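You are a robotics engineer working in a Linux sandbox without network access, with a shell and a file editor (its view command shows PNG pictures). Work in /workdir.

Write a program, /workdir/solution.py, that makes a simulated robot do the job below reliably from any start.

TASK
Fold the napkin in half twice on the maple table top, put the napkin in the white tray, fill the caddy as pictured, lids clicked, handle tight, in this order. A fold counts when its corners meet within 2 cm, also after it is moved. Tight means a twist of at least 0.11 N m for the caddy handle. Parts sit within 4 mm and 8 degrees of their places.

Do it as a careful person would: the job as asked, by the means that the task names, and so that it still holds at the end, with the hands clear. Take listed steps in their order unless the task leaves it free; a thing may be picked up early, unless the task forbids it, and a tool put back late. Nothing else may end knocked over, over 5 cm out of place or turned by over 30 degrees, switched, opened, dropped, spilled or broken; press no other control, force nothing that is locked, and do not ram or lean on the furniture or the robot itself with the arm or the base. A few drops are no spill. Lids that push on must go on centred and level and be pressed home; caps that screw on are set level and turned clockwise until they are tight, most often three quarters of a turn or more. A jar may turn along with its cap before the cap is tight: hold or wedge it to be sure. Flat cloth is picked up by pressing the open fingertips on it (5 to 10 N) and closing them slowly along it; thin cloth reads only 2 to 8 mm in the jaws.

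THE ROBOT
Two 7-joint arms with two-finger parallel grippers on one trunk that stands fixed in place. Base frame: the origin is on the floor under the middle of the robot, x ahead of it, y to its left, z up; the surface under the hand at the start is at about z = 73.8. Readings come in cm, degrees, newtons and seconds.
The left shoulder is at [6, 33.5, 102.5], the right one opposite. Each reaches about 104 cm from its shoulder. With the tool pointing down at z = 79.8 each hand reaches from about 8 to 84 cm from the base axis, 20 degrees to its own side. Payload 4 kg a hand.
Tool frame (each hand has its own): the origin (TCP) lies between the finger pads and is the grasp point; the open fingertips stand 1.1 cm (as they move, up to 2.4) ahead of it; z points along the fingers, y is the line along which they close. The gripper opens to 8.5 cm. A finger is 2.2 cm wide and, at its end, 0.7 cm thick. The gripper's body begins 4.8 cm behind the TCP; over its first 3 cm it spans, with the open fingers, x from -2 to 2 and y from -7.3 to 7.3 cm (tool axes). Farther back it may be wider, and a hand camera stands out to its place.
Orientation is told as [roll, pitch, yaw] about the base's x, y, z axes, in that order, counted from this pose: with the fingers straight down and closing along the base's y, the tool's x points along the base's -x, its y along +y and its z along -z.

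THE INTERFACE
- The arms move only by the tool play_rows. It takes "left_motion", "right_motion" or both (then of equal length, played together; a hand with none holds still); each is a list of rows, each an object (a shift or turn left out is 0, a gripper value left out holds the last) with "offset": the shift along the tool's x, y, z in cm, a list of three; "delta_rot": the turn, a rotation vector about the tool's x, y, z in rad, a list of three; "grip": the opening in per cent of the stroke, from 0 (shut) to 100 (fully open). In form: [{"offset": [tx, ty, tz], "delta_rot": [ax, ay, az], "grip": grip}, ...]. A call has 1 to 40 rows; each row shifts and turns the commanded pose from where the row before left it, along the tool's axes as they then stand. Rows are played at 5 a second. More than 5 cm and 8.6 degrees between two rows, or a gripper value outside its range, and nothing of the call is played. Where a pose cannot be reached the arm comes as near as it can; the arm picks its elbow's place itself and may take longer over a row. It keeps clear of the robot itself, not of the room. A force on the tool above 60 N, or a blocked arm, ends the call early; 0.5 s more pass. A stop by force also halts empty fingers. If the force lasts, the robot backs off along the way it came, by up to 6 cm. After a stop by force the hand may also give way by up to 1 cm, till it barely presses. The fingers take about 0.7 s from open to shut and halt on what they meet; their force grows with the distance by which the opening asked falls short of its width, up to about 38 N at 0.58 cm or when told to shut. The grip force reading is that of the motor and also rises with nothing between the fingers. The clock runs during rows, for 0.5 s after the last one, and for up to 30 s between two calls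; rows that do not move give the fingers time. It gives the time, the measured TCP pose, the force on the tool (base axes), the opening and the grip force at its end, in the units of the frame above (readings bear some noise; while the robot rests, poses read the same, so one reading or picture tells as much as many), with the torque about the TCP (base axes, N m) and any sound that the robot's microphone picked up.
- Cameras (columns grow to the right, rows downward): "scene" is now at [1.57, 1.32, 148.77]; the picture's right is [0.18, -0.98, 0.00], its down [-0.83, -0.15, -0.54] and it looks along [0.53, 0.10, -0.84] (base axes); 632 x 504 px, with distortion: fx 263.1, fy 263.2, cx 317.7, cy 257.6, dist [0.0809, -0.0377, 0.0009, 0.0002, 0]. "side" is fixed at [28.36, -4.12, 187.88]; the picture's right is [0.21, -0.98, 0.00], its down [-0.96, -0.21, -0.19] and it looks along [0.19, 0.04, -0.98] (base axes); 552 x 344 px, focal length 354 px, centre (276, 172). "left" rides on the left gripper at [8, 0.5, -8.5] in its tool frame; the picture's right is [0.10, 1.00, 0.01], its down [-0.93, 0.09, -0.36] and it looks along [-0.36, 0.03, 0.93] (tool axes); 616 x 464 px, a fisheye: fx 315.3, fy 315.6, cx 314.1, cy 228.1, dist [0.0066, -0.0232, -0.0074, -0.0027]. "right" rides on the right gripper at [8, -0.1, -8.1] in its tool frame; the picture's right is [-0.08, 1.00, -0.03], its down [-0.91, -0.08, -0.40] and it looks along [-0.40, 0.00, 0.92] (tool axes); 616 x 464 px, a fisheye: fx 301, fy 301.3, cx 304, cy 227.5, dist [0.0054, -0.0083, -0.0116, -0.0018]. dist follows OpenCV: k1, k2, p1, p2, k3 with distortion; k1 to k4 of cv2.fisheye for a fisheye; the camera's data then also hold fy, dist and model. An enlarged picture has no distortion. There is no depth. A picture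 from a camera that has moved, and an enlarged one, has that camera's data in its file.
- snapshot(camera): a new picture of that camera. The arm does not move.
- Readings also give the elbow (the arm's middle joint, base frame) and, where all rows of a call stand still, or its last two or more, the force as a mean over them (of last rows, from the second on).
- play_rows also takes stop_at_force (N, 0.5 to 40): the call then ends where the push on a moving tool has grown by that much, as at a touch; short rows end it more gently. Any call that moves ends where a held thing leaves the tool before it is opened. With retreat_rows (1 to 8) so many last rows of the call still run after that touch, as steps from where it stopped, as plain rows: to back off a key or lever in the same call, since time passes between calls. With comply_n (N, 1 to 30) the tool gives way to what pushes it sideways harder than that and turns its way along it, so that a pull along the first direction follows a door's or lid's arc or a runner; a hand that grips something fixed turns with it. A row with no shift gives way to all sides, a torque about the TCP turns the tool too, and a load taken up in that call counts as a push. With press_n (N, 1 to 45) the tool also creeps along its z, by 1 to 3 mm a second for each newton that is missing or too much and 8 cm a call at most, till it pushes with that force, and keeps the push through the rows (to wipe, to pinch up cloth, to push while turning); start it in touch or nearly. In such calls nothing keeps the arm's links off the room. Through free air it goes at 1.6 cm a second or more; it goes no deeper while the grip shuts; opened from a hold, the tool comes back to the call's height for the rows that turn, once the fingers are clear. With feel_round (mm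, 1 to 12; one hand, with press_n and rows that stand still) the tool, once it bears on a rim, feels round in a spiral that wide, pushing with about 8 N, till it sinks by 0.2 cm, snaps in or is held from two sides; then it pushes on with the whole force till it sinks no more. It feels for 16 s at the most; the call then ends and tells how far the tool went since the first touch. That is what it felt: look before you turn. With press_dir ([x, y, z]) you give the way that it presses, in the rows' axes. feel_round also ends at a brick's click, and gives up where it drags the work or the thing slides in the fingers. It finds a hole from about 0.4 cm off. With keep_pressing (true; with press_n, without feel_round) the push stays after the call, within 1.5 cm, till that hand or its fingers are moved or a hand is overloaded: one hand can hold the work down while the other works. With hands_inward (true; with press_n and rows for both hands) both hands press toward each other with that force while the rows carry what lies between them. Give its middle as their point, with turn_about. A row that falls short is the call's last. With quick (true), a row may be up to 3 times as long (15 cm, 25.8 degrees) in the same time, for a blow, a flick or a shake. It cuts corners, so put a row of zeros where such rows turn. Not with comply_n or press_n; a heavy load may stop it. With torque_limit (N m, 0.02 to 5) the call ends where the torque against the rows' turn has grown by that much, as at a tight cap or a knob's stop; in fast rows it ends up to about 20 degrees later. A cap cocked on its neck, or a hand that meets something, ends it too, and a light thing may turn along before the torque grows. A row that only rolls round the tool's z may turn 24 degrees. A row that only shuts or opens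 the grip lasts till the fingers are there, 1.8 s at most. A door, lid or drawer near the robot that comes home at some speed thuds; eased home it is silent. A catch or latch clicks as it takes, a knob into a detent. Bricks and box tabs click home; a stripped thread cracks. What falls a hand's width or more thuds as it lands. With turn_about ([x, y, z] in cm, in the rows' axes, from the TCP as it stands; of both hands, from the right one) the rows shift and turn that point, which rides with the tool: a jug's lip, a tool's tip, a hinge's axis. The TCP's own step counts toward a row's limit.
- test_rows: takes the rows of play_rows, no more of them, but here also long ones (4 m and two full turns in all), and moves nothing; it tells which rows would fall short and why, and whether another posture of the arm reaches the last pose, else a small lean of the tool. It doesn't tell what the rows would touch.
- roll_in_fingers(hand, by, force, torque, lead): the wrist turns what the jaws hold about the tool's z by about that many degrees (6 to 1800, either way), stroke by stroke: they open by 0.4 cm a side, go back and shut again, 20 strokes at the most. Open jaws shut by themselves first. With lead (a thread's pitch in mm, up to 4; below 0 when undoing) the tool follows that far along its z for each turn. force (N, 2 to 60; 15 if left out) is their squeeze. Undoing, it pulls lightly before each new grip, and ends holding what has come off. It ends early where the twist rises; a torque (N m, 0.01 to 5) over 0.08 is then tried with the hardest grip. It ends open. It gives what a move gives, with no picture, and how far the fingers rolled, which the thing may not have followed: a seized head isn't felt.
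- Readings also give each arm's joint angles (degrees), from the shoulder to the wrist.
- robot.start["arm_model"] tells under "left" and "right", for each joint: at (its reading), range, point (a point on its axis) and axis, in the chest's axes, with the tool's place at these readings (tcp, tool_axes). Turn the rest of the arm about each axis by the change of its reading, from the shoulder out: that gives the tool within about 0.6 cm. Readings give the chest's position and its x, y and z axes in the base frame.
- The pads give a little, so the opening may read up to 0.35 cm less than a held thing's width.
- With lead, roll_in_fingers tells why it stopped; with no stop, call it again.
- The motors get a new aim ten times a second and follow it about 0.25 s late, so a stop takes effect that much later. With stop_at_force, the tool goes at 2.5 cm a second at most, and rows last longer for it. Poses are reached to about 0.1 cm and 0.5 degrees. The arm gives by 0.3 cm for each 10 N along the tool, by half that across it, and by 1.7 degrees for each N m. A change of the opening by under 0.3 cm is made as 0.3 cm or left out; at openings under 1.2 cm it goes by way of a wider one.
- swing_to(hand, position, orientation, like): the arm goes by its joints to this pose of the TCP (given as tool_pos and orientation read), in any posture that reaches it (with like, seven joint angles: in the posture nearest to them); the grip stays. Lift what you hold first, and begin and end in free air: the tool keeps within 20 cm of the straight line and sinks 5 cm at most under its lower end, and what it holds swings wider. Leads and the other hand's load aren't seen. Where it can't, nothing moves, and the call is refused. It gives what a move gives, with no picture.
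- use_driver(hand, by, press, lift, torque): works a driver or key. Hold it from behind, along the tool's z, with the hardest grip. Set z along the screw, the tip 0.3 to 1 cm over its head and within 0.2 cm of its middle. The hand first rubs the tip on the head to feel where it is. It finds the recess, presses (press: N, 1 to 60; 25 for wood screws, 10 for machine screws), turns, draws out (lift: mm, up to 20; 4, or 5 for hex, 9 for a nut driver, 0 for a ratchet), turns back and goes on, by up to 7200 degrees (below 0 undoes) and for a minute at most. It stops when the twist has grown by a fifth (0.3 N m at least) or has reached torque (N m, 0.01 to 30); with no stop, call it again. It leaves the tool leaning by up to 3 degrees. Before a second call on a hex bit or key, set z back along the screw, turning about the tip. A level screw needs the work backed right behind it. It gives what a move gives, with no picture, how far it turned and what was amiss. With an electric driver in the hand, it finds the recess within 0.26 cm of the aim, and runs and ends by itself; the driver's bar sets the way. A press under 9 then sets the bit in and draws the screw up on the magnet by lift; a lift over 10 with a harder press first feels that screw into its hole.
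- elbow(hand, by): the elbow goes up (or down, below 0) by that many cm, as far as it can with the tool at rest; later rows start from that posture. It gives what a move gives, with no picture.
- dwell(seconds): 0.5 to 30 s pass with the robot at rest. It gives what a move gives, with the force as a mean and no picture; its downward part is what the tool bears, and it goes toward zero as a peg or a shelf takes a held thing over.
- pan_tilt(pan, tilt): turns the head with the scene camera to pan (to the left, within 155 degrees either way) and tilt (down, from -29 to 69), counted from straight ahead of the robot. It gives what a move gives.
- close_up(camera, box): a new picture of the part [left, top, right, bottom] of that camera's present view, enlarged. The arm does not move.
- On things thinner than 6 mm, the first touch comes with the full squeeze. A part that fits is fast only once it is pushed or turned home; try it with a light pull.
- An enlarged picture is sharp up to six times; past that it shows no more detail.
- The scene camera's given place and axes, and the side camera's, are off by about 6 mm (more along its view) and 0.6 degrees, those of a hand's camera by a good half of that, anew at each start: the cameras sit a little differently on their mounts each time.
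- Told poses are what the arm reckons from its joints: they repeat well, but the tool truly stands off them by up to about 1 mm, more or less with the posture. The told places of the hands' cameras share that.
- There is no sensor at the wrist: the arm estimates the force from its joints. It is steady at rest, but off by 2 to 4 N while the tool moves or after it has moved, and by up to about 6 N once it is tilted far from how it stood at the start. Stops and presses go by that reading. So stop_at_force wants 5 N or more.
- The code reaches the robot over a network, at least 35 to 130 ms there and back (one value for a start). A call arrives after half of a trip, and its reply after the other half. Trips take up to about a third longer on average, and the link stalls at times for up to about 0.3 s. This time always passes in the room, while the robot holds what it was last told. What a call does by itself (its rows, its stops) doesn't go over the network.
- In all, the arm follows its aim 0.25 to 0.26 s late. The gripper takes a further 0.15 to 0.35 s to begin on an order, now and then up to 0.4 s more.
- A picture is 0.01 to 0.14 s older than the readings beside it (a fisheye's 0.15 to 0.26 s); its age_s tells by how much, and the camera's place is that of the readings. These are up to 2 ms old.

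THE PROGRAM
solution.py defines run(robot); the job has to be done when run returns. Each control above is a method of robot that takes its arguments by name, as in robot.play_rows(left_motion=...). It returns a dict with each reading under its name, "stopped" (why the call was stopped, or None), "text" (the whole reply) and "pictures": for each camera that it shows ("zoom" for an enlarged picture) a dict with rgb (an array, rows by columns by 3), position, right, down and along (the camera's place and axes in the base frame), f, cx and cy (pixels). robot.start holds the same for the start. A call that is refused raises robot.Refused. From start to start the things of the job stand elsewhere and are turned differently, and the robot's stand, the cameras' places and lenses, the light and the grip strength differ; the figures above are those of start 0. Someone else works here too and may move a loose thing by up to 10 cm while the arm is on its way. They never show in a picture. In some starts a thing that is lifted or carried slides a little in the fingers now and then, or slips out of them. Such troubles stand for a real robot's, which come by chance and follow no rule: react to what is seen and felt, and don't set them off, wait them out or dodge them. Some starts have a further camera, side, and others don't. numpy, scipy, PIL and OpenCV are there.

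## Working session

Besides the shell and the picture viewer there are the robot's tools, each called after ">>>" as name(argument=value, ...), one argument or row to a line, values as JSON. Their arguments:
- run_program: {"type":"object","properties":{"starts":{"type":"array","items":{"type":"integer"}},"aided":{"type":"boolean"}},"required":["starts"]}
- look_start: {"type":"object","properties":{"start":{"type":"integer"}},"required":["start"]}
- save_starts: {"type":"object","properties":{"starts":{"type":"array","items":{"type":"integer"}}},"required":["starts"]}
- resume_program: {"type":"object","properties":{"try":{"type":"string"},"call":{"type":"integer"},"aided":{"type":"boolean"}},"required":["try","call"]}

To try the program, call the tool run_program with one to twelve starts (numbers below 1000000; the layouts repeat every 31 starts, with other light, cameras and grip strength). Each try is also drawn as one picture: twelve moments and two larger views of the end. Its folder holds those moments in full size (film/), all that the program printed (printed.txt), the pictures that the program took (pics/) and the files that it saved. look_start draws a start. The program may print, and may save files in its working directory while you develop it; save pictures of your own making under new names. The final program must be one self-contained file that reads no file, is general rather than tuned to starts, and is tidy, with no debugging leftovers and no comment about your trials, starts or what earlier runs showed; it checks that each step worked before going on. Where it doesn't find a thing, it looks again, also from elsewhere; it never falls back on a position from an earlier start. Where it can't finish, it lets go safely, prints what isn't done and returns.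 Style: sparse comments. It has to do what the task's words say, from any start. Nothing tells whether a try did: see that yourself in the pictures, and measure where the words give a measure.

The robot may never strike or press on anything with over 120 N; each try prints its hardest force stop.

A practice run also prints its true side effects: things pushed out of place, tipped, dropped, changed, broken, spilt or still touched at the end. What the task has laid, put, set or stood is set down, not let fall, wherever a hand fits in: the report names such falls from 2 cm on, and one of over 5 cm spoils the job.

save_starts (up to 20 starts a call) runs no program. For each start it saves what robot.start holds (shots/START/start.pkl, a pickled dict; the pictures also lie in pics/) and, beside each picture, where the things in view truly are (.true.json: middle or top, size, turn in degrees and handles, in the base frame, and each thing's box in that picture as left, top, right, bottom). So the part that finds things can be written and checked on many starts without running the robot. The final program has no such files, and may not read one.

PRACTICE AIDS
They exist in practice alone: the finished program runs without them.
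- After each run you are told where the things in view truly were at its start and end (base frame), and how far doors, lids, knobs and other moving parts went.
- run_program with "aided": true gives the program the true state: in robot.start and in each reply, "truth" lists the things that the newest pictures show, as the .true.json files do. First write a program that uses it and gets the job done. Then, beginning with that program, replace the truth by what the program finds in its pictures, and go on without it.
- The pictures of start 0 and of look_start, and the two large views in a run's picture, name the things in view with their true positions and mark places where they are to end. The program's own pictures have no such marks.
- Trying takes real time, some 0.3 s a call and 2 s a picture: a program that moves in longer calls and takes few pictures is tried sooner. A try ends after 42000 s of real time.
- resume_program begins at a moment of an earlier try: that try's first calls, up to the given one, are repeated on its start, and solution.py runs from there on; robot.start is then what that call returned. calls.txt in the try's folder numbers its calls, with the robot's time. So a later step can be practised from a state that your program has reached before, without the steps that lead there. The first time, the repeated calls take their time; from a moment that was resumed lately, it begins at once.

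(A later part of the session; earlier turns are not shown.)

```bash
cd /workdir && cat src/i_napkin.py | head -560
```

```text
FREE_LENGTH, WHOLE_HEM = 26.4, 30.6
BACK_ARCH = [(18, 8.5), (13, 10.7), (10, 10.7), (7, 9.3), (3.5, 6.5), (0.3, 2.8), (0.3, 0.6), (-0.8, 0.6)]
SCOOP_GAP, STRIP_WIDTH, TRAIL_TURN = 6., 15.7, 85.
RUB = [(0, 0, 1.2), (0.4, 0, 1.8), (-0.4, -0.1, 2.3), (0.4, -0.2, 2.7), (-0.3, -0.1, 2.9), (0, 0.1, 2.9)]
ARCH = [(0.02, 3.8), (0.08, 6.8), (0.17, 9.3), (0.29, 11.2), (0.42, 12.2), (0.55, 12), (0.68, 10.4), (0.81, 7.8), (0.92, 4.8),
        (0.98, 2.6), (1, 1.4)]

Pinch = collections.namedtuple('Pinch', 'xy closing gap force anchored')
Hold = collections.namedtuple('Hold', 'worth pinch inward side', defaults=[0])
Takeup = collections.namedtuple('Takeup', 'cost pinches stances')
Track = collections.namedtuple('Track', 'cost poses lag')
Station = collections.namedtuple('Station', 'xy height yaw span pitch tilt slant')


class Missed(Trouble):
    """A pinch came up empty."""


class Slipped(Trouble):
    """A hand lost the cloth."""


def hand_room(first, second, gaps=(0, 0)):
    """The room between the two hands for each pairing of their poses."""
    a, b = (np.array([pos + hand_balls(gap)[:, :3] @ R.T for *_, pos, R in poses]) for poses, gap in zip((first, second), gaps))
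    radii = hand_balls(0)[:, 3]
    return (np.linalg.norm(a[:, None, :, None] - b[None, :, None], axis=-1) - radii - radii[:, None]).min((2, 3))


def crowding(arms, options, gaps, apart=15):
    """A cost for each pairing of the two arms' stances, for hands or forearms that come too near each other."""
    a, b = (np.array([np.linspace(arm.shoulder, pos - WRIST * R[:, 2], 16) for _, pos, R in stances])
            for arm, stances in zip(arms, options))
    forearms = np.linalg.norm(a[:, None, :, None] - b[None, :, None], axis=-1).min((2, 3))
    return 30 * np.maximum(0, 3 - hand_room(*options, gaps)) + 12 * np.maximum(0, apart - forearms)


def holds_cloth(arm):
    return 0.08 <= arm.gap < 2.5


def closing_rows(arm, pinch):
    """Rows that close the fingers slowly; an anchored pinch leaves the finger on its closing side in place."""
    count = max(1, int(arm.gap / 0.5))
    step = arm.axes.T @ at(way(pinch.closing), 0) * pinch.anchored * arm.gap / 2 / count
    gaps = np.linspace(min(arm.gap, STROKE), 0, count + 1)[1:]
    rows = [{'grip': 100 * gap / STROKE, 'offset': (step * bool(i) + [0.01 * (-1) ** i, 0, 0]).tolist()}
            for i, gap in enumerate([*gaps, 0.])]
    return [{}, *rows, {'grip': 0}]


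def extend(tracks, goals, speed):
    """Add equally many poses to each arm's track, up to its goal."""
    count = max(len(arm.path(*goal, tracks[arm][-1], speed)) for arm, goal in goals.items())
    for arm, goal in goals.items():
        tracks[arm] += arm.path(*goal, tracks[arm][-1], rows=count)


class Draper:
    """Pinches the cloth with one hand or both, carries it and lays it down.

    A station gives the point between the hands, the way they face, their distance, their forward lean,
    how much higher the left one is and what share they keep of the lean with which they pinched.
    """

    def __init__(self, site):
        self.site, self.bot = site, site.bot
        self.held, self.grips, self.leans, self.steady, self.blocked_at = {}, {}, {}, [], []
        self.station = self.stuck = None

    def pinch_stances(self, arm, pinch, spins, goal):
        site = self.site
        yaws, leans = tilted([pinch.closing + 90, pinch.closing - 90], range(-50, 51, 5))
        points = at(pinch.xy, site.table.z) + np.outer(1.1 * np.abs(tool(yaws, leans)[:, 2, 0]), UP)
        stances, stroke = [], at(way(pinch.closing), 0) * pinch.anchored * pinch.gap / 2
        for cost, pos, R in site.stances(arm, points, tip_reach(pinch.gap), yaws, leans, pinch.gap, ['napkin']):
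            roll = np.abs(arm.roll_of(pos, R) + spins - wrap(arm.bearing(goal) - arm.bearing(pos, R))).max()
            overreach = max(0, arm.stretch(pos + stroke, R) - STRETCH + 1)
            stances.append(Stance(cost + 3 * max(0, roll - 135) + 30 * overreach, pos, R))
        return stances

    def plan(self, pinches, goal, spin=0.):
        """The best stances for these hands' pinches. Two hands are to end side by side at the goal, one turned by spin."""
        arms, turns = self.bot.arms, np.array([-45, TRAIL_TURN])
        if all(arm in pinches or arm in self.held for arm in arms):
            left, right = (pinches[arm].xy if arm in pinches else arm.tip[:2] for arm in arms)
            spin, turns = wrap(self.site.table.yaw + 90 - heading(left - right)), np.zeros(1)
        options = [self.pinch_stances(arm, pinches[arm], spin - arm.side * turns, goal) if arm in pinches
                   else [Stance(0, arm.pos, arm.axes)] for arm in arms]
        costs = np.add.outer(*([stance.cost for stance in stances] for stances in options))
        costs += crowding(arms, options, [pinches.get(arm, arm).gap for arm in arms])
        best = np.unravel_index(costs.argmin(), costs.shape)
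        is_first = len(pinches) + len(self.held) == 1
        excess = max(norm(goal - arm.shoulder[:2]) for arm in pinches) - 55 if is_first else abs(spin) - 95
        return Takeup(costs.min() + 2 * max(0, excess), pinches,
                      {arm: stances[i] for arm, stances, i in zip(arms, options, best) if arm in pinches})

    def pleat(self, plan):
        """Press the fingertips on the cloth and close them slowly."""
        site = self.site
        for arm, (_, pos, R) in plan.stances.items():
            aside = 3 * arm.side * site.table.leftward * (len(plan.stances) - 1)
            site.travel(arm, arm.within_reach(pos + at(aside, 9), R), R, plan.pinches[arm].gap)
            arm.raise_elbow()
        for height in (6, 0.5):
            self.bot.move_both({arm: (pos + height * UP, R) for arm, (_, pos, R) in plan.stances.items()}, speed=1.5)
        force = max(pinch.force for pinch in plan.pinches.values())
        for _ in range(5):
            if not self.bot.play({arm: closing_rows(arm, pinch) for arm, pinch in plan.pinches.items()}, press_n=force):
                break

    def pinch(self, plan, facing=None):
        self.pleat(plan)
        self.hold(plan, facing)

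    def hold(self, plan, facing=None):
        log('pinched', round(plan.cost), [(arm.name, self.site.table.local(p.xy).round(1).tolist(), arm.gap) for arm, p in plan.pinches.items()])  # DEV
        if not all(holds_cloth(arm) for arm in plan.stances):
            self.let_go(plan.stances)
            raise Missed('the fingers did not catch the napkin')
        self.steady = list(self.held)
        self.take_station([*self.held, *plan.stances], facing)
        is_hem = np.hypot(self.station.span, self.station.tilt) < NAPKIN + 2
        self.held = {arm: turn(UP, 45 * arm.side * is_hem) @ self.grips[arm] for arm in self.steady}
        self.station, self.leans = self.station._replace(slant=1.), {}
        for arm in plan.stances:
            yaw, lean = yaw_and_lean(arm.axes)
            self.leans[arm] = lean * (len(plan.stances) == 1)
            axes = tool(yaw, lean - self.leans[arm])
            self.held[arm] = turn(UP, -self.station.yaw) @ axes
            self.grips[arm] = turn(UP, -(self.station.yaw + 45 * arm.side if facing is None else facing)) @ axes

    def take_station(self, arms, facing):
        tips = np.array([arm.tip for arm in self.bot.arms if arm in arms]) - self.site.table.z * UP
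        middle, across = tips.mean(0), tips[0] - tips[-1]
        yaw = heading(across) - 90 if len(tips) == 2 else facing
        self.station = Station(middle[:2], middle[2], yaw, norm(across[:2]), 0., across[2], 0.)

    def check_hold(self):
        empty = [arm for arm in self.held if not holds_cloth(arm)]
        if empty:
            log('slipped', [arm.name for arm in empty])  # DEV
            self.let_go(empty)
            raise Slipped('the napkin slipped out of the fingers')

    def pose(self, arm, station):
        """A hand's pose at a station. Hands that are close together lean apart.

        A hand that has to lean forward while it drags stays back by the cloth that wraps round its fingertips.
        """
        site, outward = self.site, arm.side * way(station.yaw + 90)
        xy, posts = station.xy + station.span / 2 * outward, site.posts(['napkin'])
        below = posts[np.linalg.norm(posts[:, :2] - xy, axis=1) < posts[:, 2] + 1.8, 3]
        height = max([station.height + arm.side * station.tilt / 2, *below + 1.2])
        yaw = site.table.yaw if arm in self.steady else station.yaw
        pitches, banks = (np.ravel(v) for v in np.meshgrid(range(-60, 62, 2), range(-40, 41, 5)))
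        swings = Rotation.from_euler('xyz', np.c_[banks, -pitches, np.full(len(banks), yaw)], degrees=True).as_matrix()
        yaws, leans = yaw_and_lean(swings @ self.held[arm])
        leans = leans + station.slant * self.leans.get(arm, 0)
        wrapped = np.maximum(0, pitches) * -station.pitch / 500 * (len(self.held) == 2)
        tips = at(xy, site.level(height)) - np.outer(wrapped, at(way(yaw), 0))
        stances = site.stances(arm, tips, tip_reach(0), yaws, leans, 0, ['napkin'])
        costs = [stance.cost for stance in stances] + 1.5 * np.abs(pitches - station.pitch) + 2.5 * np.abs(banks)
        if len(self.held) == 2:
            costs += 5 * np.maximum(0, np.interp(station.span, [16, 24, 30], [25, 5, -40]) + leans @ outward)
        return stances[costs.argmin()][1:]

    def carry(self, *changes, speed=2.5):
        """Pass through stations, each given by what differs from the one before."""
        poses = {arm: [(arm.pos, arm.axes)] for arm in self.held}
        for change in changes:
            start, end = self.station, self.station._replace(**change)
            end = end._replace(yaw=start.yaw + wrap(end.yaw - start.yaw))
            legs = int(abs(end.yaw - start.yaw) / 15) + 1
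            for share in np.arange(1, legs + 1) / legs:
                self.station = Station(*(a + share * (b - a) for a, b in zip(start, end)))
                extend(poses, {arm: self.pose(arm, self.station) for arm in self.held}, speed)
        if len(poses) == 2:
            self.keep_apart(poses)
        self.follow(poses)

    def keep_apart(self, tracks):
        """If the hands would meet on their way, the one that has held the cloth longer lets go."""
        room = np.diag(hand_room(*tracks.values()))
        if room.min() < min(-1.1, room[0] - 0.5):
            log('hands would meet', room.round(1))  # DEV
            self.let_go(list(tracks)[:1])
            raise Slipped('the hands hold the napkin too close together')

    def follow(self, tracks):
        """Cloth that settles in the fingers can stop a move; it then goes on from where it is."""
        for _ in range(4):
            stopped = self.bot.play({arm: arm.rows(track[1:]) for arm, track in tracks.items()})
            self.check_hold()
            if not stopped or 'blocked' in stopped:
                break
            done = np.argmin(sum(np.array([norm(pos - arm.pos) for pos, _ in track]) for arm, track in tracks.items()))
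            rest, tracks = tracks, {arm: [(arm.pos, arm.axes)] for arm in tracks}
            extend(tracks, {arm: track[done] for arm, track in rest.items()}, 2)
            tracks = {arm: track + rest[arm][done + 1:] for arm, track in tracks.items()}
        log('carried', [(arm.name, round(norm(arm.pos - t[-1][0]), 1), round(angle_between(arm.axes, t[-1][1]))) for arm, t in tracks.items()]) if any(norm(arm.pos - t[-1][0]) > 1.5 for arm, t in tracks.items()) else 0  # DEV
        amiss = {arm: max(norm(arm.pos - track[-1][0]), angle_between(arm.axes, track[-1][1]) / 9) for arm, track in tracks.items()}
        if max(amiss.values()) > 5:
            self.take_station(self.held, self.station.yaw)
            self.stuck = max(tracks, key=lambda arm: angle_between(arm.axes, tracks[arm][-1][1]) + 3 * amiss[arm])
            raise Trouble('the arms cannot carry the napkin that way')

    def stretch(self, most):
        """Draw the left hand away until the resting right hand feels the cloth pull."""
        left, right = self.bot.arms
        apart, rest = unit(left.tip - right.tip), right.force
        for _ in range(10):
            pull, left_over = (right.force - rest) @ apart, most - norm(left.tip - right.tip)
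            if pull > 0.6 or left_over < 0.2:
                break
            if left_over > 3:
                left.shift(apart * left_over, speed=0.3, stop_at_force=5)
            else:
                left.shift(apart * 0.3)
        log('stretched %.1f -> %.1f pull %.1f' % (self.station.span, norm(left.tip - right.tip), pull), _)  # DEV
        if pull > 2:
            left.shift(apart * (1 - pull) / 12)
        self.station = self.station._replace(xy=(left.tip + right.tip)[:2] / 2, span=norm((left.tip - right.tip)[:2]))

    def shake(self):
        """Swing the hanging cloth from side to side, which throws open its turned edges."""
        swings = 8 * np.sin(np.arange(1, 17) * np.pi / 2)
        path = np.outer([*swings, 0, 0, 0], at(self.site.table.leftward, 0))
        self.bot.play({arm: arm.rows([(arm.pos + step, arm.axes) for step in path]) for arm in self.held}, quick=True)
        self.check_hold()

    def hang(self, side, length, depth=-5):
        """Lift the cloth and let it hang down before the table's front edge.

        A single hand turns the face that it has pinched toward the robot, so that this face comes to lie uppermost again.
        """
        table, start = self.site.table, self.station
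        yaw = table.yaw - TRAIL_TURN * sum(arm.side for arm in self.held)
        low = max(start.height, 4 + abs(start.tilt) / 2)
        swung = bool(self.steady) * 0.6 * wrap(table.yaw - start.yaw)
        self.carry(dict(height=low, span=max(0, start.span - 0.3)), speed=1)
        apart = np.hypot(start.span, start.tilt)
        span = min(NAPKIN, max(self.station.span, min(24, apart - 1), apart - 4))
        near = table.spot(10, side)
        self.carry(dict(height=max(low, length / 2), yaw=start.yaw + swung, xy=0.6 * start.xy + 0.4 * near, tilt=0.7 * start.tilt,
                        pitch=0, slant=0.5 * start.slant),
                   dict(height=length, yaw=yaw, xy=near, tilt=0, span=span, slant=0),
                   dict(height=length + 1, xy=table.spot(depth, side)))

    def drag_in(self, side, depth, height=4.5):
        """Draw the hanging cloth over the table's edge, which keeps its end from folding under."""
        table = self.site.table
        self.carry(dict(xy=table.spot(-5, side), height=height + 0.5))
        self.carry(dict(xy=table.spot(0, side), height=height, pitch=-10),
                   dict(xy=table.spot(6, side), height=height + 1, pitch=-25),
                   dict(xy=table.spot(depth, side), height=height, pitch=-30), speed=1.5)

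    def drop_hem(self):
        """Loosen the grip, then open the outer fingers only, so that the hem falls over the table's edge."""
        bot, inward, gaps = self.bot, at(self.site.table.inward, 0), np.linspace(2, 4, 3)
        self.held = {}
< truncated lines 264-301 >
...stances(arm, at(xy, site.level(0.9)), tip_reach(SCOOP_GAP), yaws + spin,
                                 leans @ turn(UP, -spin)[:2, :2], SCOOP_GAP, ['napkin']) for xy, spin in [(middle, 0), *stops]]
            for stances in zip(*legs):
                rolls = [arm.roll_of(pos, R) for _, pos, R in stances]
                options.append((sum(stance.cost for stance in stances) + 300 * (np.abs(np.diff(rolls)).max() > 180), arm, stances))
        cost, arm, ((_, pos, R), *stances) = min(options, key=lambda option: option[0])
        log('slide', arm.name, round(cost))  # DEV
        site.park(arm.other)
        site.travel(arm, arm.within_reach(pos + 5 * UP, R), R, SCOOP_GAP)
        arm.move(pos, R, speed=1)
        tracks = {arm: [(pos, R)]}
        for stance in stances:
            extend(tracks, {arm: stance[1:]}, 0.8)
        arm.play([{}] * 7 + arm.rows(tracks[arm]) + [{}] * 2, press_n=8)
        arm.move(arm.within_reach(arm.pos + 6 * UP, arm.axes), speed=1.5)


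class Overhang:
    """Corners of the folded napkin that hang over the table's edge, where a hand can take them all by their faces.

    Places on the cloth are told from these corners: along the hem that runs by the table's edge, and across it.
    """

    def __init__(self, draper, arm, corner, facing):
        self.draper, self.site, self.bot = draper, draper.site, draper.bot
        self.arm, self.corner, self.yaw = arm, corner, facing - 90 * arm.side
        self.frame = np.array([way(self.yaw), way(facing)])

    def stance(self):
        """The pose that has the lower finger beneath the corners."""
        arm, table = self.arm, self.site.table
        start = self.corner + self.BITE * self.frame[0]
        spot = start - self.frame[1] * (table.local(start)[0] + 1.8) / (self.frame[1] @ table.inward)
        splay, lean, roll = np.array(list(itertools.product(range(5, 31, 5), range(50, 76, 5), range(-20, 31, 10)))).T
        headings = table.yaw + arm.side * (splay - 90)
        yaws, leans = headings - arm.side * (90 + roll), (way(headings) * lean).T
        points = at(spot, table.z - 3.1) + arm.side * SCOOP_GAP / 2 * tool(yaws, leans)[..., 1]
        stances = self.site.stances(arm, points, tip_reach(SCOOP_GAP), yaws, leans, SCOOP_GAP, ['napkin'], way(headings).T * 58)
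        starts = np.array([self.run_up(pos, R) for _, pos, R in stances])
        room = self.site.clearance(starts, tool(yaws, leans), SCOOP_GAP, ['napkin'])
        crouch = np.array([[CROUCH - arm.stretch(p + 4 * UP, R) for p in (pos, start)] for (_, pos, R), start in zip(stances, starts)])
        costs = [stance.cost for stance in stances] + np.maximum(0, crouch) @ (80, 30)
        costs += 0.3 * (splay + np.abs(roll)) + 80 * np.maximum(0, 0.5 - room) + 20 * np.maximum(0, STAND_FRONT + 7 - starts[:, 0])
        return stances[costs.argmin()]._replace(cost=costs.min())

    @staticmethod
    def run_up(pos, R):
        return pos - at(6 * unit(R[:2, 2]), 0)

    def footprint(self):
        return self.corner + list(itertools.product(np.linspace(0, self.LENGTH, 17), range(0, 17, 2))) @ self.frame

    def cost(self):
        cramp = max(0, 2.5 - self.site.room_at(self.footprint(), ['napkin']).min())
        return self.stance().cost + 25 * cramp + 15 * sum(max(0, 5 - norm(self.corner - xy)) for xy in self.draper.blocked_at)

    def claims(self):
        """The room that the hand and the cloth need here, as balls."""
        (_, pos, R), hand = self.stance(), hand_balls(SCOOP_GAP)
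        return np.vstack([np.c_[origin + hand[:, :3] @ R.T, hand[:, 3] + 1] for origin in (pos, self.run_up(pos, R))]
                         + [(*xy, self.site.table.z, 2.) for xy in self.footprint()])

    def reach_beneath(self, pos, R):
        arm, site, before = self.arm, self.site, self.run_up(pos, R)
        poses = site.route(arm, before + 4.5 * UP, R, SCOOP_GAP)
        arm.play(arm.rows(poses[:len(poses) // 2 + 1], SCOOP_GAP))
        arm.raise_elbow()
        site.travel(arm, before + 4.5 * UP, R, SCOOP_GAP)
        arm.move(before, R, speed=2, settle=2)
        if all(arm.move(pos, R, speed=1, stop_at_force=force) for force in (10, 15, 20)) or norm(arm.pos - pos) > 0.8:
            arm.move(before, R, speed=1)
            arm.move(before + 4.5 * UP, R)
            raise Trouble('the hand met something on its way beneath the corners')

    def take(self):
        """Lift the corners on the lower finger, rubbing along the hem so that they flatten on it, and close."""
        arm, site = self.arm, self.site
        _, pos, R = self.stance()
        try:
            self.reach_beneath(pos, R)
        except Trouble:
            self.draper.blocked_at.append(self.corner)
            raise
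        track = {arm: [(pos, R)]}
        for ahead, inward, up in RUB:
            extend(track, {arm: (pos + at(ahead * self.frame[0] + inward * site.table.inward, up), R)}, 0.6)
        arm.play(arm.rows(track[arm]))
        corners(site, 'beneath')  # DEV
        gaps = np.linspace(SCOOP_GAP, 0, 9)
        poses = [(arm.pos - R @ [0, arm.side * (SCOOP_GAP - gap) / 2, tip_reach(gap) - tip_reach(SCOOP_GAP)], R) for gap in gaps]
        arm.play(arm.rows(poses, [*gaps[1:], 0]) + [{'grip': 0}])
        corners(site, 'taken %.1f,%.1f,%.1f:' % (*site.table.local(arm.tip), arm.tip[2] - site.table.z))  # DEV
        if not self.THICKNESS < arm.gap < 2.5:
            self.release([arm])
            raise Missed('the fingers did not catch all of the overhanging corners')
        arm.shift(1.2 * UP, speed=0.6)

    def release(self, arms):
        """Draw the fingers off the cloth's end, which then falls forward."""
        self.draper.held = {}
        self.bot.play({arm: [{'grip': min(100, 15 + 12 * arm.gap)}] for arm in arms})
        tracks = {arm: arm.path(arm.within_reach(arm.pos - 4 * arm.axes[:, 2], arm.axes), rows=6) for arm in arms}
        self.bot.play({arm: arm.rows(track, np.linspace(2, 4.5, 6)) for arm, track in tracks.items()})
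        self.bot.move_both({arm: (arm.within_reach(arm.pos + 6 * UP, arm.axes), None) for arm in arms})


class Turner(Overhang):
    """Turns the overhanging end of the once folded napkin over onto the other end."""

    LENGTH, THICKNESS, SKEW, OVERHANG, BITE = NAPKIN, 0.175, 9., 2.9, 2.3
    LEAN, DRIFT, CORNER_DROP, CREASE_DROP = 50., (-0.8, 0.95), (-3.2, -0.4), (-2.4, STRIP_WIDTH - 1.6)

    def side_hems(self):
        """Where the side hems pass while the first fold is made."""
        return self.corner + list(itertools.product((0, NAPKIN), range(0, 31, 2))) @ np.array([self.frame[0], self.site.table.inward])

    def cost(self):
        ends = {self.arm: (NAPKIN - 3, 1), self.arm.other: (NAPKIN - 4, STRIP_WIDTH)}
        far = sum(max(0, norm(self.corner + end @ self.frame - arm.shoulder[:2]) - 66) for arm, end in ends.items())
        tight = max(0, 2 - self.site.room_at(self.side_hems(), ['napkin', 'tray', 'caddy']).min())
        pinch, goal = self.crease_hold()
        hold = min(stance.cost for stance in self.draper.pinch_stances(self.arm.other, pinch, np.zeros(1), goal))
        far += max(0, norm(goal - self.arm.other.shoulder[:2]) - 55)
        return super().cost() + hold + 2 * far + 40 * tight

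    def claims(self):
        return np.vstack([super().claims()] + [(*xy, self.site.table.z, 2.) for xy in self.side_hems()])

    def crease_hold(self):
        pinch = Pinch(self.corner + (1.75, STRIP_WIDTH - 0.8) @ self.frame, self.yaw, 4.7, 10, True)
        return pinch, pinch.xy + 26 * self.frame[0]

    def carry(self, goals):
        """Move both hands' fingertips over an arch to their goals, leaning back more and more."""
        site, arms = self.site, self.bot.arms
        tracks = {arm: [(arm.pos, arm.axes)] for arm in arms}
        tweaks = np.array(list(itertools.product(range(-15, 16, 5), repeat=2)))
        for share, height in ARCH:
            options, costs = [], []
            for arm in arms:
                yaw, lean = yaw_and_lean(arm.axes)
                tip = at(arm.tip[:2] + share * (goals[arm] - arm.tip[:2]), site.level(height))
                yaws = np.full(len(tweaks), yaw + min(1, 2 * share) * wrap(self.yaw + 90 - yaw, 180))
                lean = lean + share * (((-40, 15) if arm is self.arm else (-self.LEAN, 0)) @ self.frame - lean)
                leans = yaw_and_lean(tracks[arm][-1][1])[1] + tweaks
                options.append(site.stances(arm, tip, tip_reach(0), yaws, leans, 3 * share, ['napkin'], lean))
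                costs.append([stance.cost for stance in options[-1]])
            costs = np.add.outer(*costs) + crowding(arms, options, (0, 0), 0)
            best = np.unravel_index(costs.argmin(), costs.shape)
            extend(tracks, {arm: stances[i][1:] for arm, stances, i in zip(arms, options, best)}, 1.8)
        log('arc', round(costs.min()), [(self.frame @ yaw_and_lean(t[-1][1])[1]).round().tolist() for t in tracks.values()])  # DEV
        self.draper.follow(tracks)

    def outer_corners(self, near):
        """The two points of the outline that stand out most near the far corner. They lie apart where the plies do."""
        spots = self.site.cloth.spots
        spots = spots[np.linalg.norm(spots - near, axis=1).argsort()[:1000]]
        return spots[(spots @ self.frame.T @ way(np.array([-20, -72]))).argmax(0)]

    def turn_over(self, target):
        """Gives where the corners lay that are now covered."""
        arm, other, target = self.arm, self.arm.other, target + self.DRIFT @ self.frame
        self.take()
        bites = {arm: np.add(self.CORNER_DROP, (0, (arm.tip[:2] - self.corner) @ self.frame[1])), other: self.CREASE_DROP}
        arm.shift(at(1.1 * self.frame[1], 0))
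        try:
            pinch, goal = self.crease_hold()
            self.draper.pleat(self.draper.plan({other: pinch}, goal))
            self.draper.held = dict.fromkeys(self.bot.arms, TOOL_DOWN)
            self.draper.check_hold()
            self.site.look_at_cloth(target + (-6, 6) @ self.frame, 13)
            log('pull'); snapshot(self.site)  # DEV
            lower = self.outer_corners(target)
            if norm(lower.mean(0) - target) < 2:
                target = lower.mean(0)
            with contextlib.suppress(Trouble):
                self.carry({hand: target + bite @ self.frame for hand, bite in bites.items()})
            corners(self.site, 'over')  # DEV
        finally:
            self.release([hand for hand in self.bot.arms if hand.gap < 2.5])
        return lower - lower.mean(0) + target


class Tower(Overhang):
    """Tows the twice folded napkin by its four corners over the rim into the tray.

    It follows like a trailer whose axle lies a little behind its middle.
    """

    LENGTH, THICKNESS, SKEW, OVERHANG, BITE = NAPKIN / 2, 0.255, 25., 3.7, 2.8
    MIDDLE, AXLE = 11.3, 16.

    def bends(self, first, last, way_in):
        """The corners' places and headings along two arcs of these radii and the line that joins them, or None."""
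        facing = self.yaw - 135
        hubs = self.corner - spun((self.AXLE, first), facing), self.site.tray.xy - spun((self.AXLE - self.MIDDLE, last), way_in)
        slant = (last - first) / norm(hubs[1] - hubs[0])
        if abs(slant) > 1:
            return None
        straight = facing - (facing - heading(hubs[1] - hubs[0]) - np.degrees(np.arcsin(slant))) % 360
        yaws = np.linspace(facing, straight, 9), np.linspace(straight, straight - (straight - way_in) % np.copysign(360, last), 9)
        arcs = [hub + spun((self.AXLE, radius), arc).T for hub, radius, arc in zip(hubs, (first, last), yaws)]
        spots = np.vstack(arcs)
        walked = np.r_[0, np.cumsum(np.linalg.norm(np.diff(spots, axis=0), axis=1))]
        steps = np.linspace(0, walked[-1], int(walked[-1] / 2))
        return np.array([np.interp(steps, walked, values) for values in (*spots.T, np.hstack(yaws))]).T

    def outlines(self, poses):
        """Points round the napkin at each pose; the first four lie on its leading edges."""
        offsets = self.MIDDLE * np.array([(-1, 1), (-1, -1), (-0.6, 0.6), (-0.6, -0.6), (-1.5, 0.5), (-1.5, -0.5), (-2, 0), (0, 0)])
        return np.stack([poses[:, :2] + spun(offset, poses[:, 2]).T for offset in offsets], 1)

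    def snags(self, poses):
        """A cost for edges that would tuck under: they may meet nothing but the tray, and that only after the corners."""
        site, outlines = self.site, self.outlines(poses)
        outside = np.cumsum(site.in_tray(poses[:, :2], -0.5)) == 0
        room = min(site.room_at(outlines, ['napkin', 'tray']).min(), site.room_at(outlines[outside, :4], ['napkin']).min(initial=9))
        overhang = -site.table.local(outlines)[..., 0].min()
        return 40 * max(0, 1.5 - room) + 4 * max(0, 4 - room) + 8 * max(0, overhang - 4)

    def landing(self, grip, pose):
        """The cost of holding the corners at a pose, and how far the hand then best lags behind their turn."""
        (yaw, lean), options = yaw_and_lean(grip), []
        tip = at(pose[:2] - 3 * way(pose[2]), self.site.level(1.8))
        for lag in range(0, 91, 30):
            spin = pose[2] - self.yaw + 135 + lag
            leans = np.outer(np.arange(-35, 46, 10), way(heading(lean) + spin))
            stance = self.site.stance(self.arm, tip, tip_reach(0), np.full(len(leans), yaw + spin), leans, 3., ['napkin'], leans[-1])
            options.append((stance.cost + 0.5 * lag, lag))
        return min(options)

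    def track(self):
        tracks, grip = [], self.stance().axes
        for way_in in self.site.tray.yaw + np.arange(45, 360, 90):
            strain, lag = self.landing(grip, at(self.site.tray.xy + self.MIDDLE * way(way_in), way_in))
            for first, last in itertools.product((1, 4, 8), (-22, -14, 14, 22)):
                poses = self.bends(first, last, way_in)
                if poses is not None:
                    effort = 1.5 * len(poses) + 0.2 * np.abs(np.diff(poses[:, 2])).sum() + 10 / first + 200 / abs(last)
                    tracks.append(Track(strain + effort + self.snags(poses), poses, lag))
        return min(tracks, key=lambda track: track.cost)

    def cost(self):
        return super().cost() + self.track.cost

    def claims(self):
        return np.vstack([super().claims()] + [(*xy, self.site.table.z, 2.) for xy in np.vstack(self.outlines(self.track.poses))])

    def tow(self):
        arm, draper, (_, poses, lag) = self.arm, self.draper, self.track
        self.take()
        yaw, lean = yaw_and_lean(arm.axes)
        draper.take_station([arm], heading(-lean))
        draper.station = draper.station._replace(pitch=-norm(lean))
        draper.held, draper.steady = {arm: tool(yaw - draper.station.yaw)}, []
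        spins = poses[:, 2] - poses[0, 2]
        spots = poses[:, :2] + spun(arm.tip[:2] - self.corner, spins).T
        raised = np.minimum(1, np.cumsum(self.site.in_tray(spots, 7.)) / 2)
        yaws = draper.station.yaw + spins + lag * np.cumsum(raised) / raised.sum()
```

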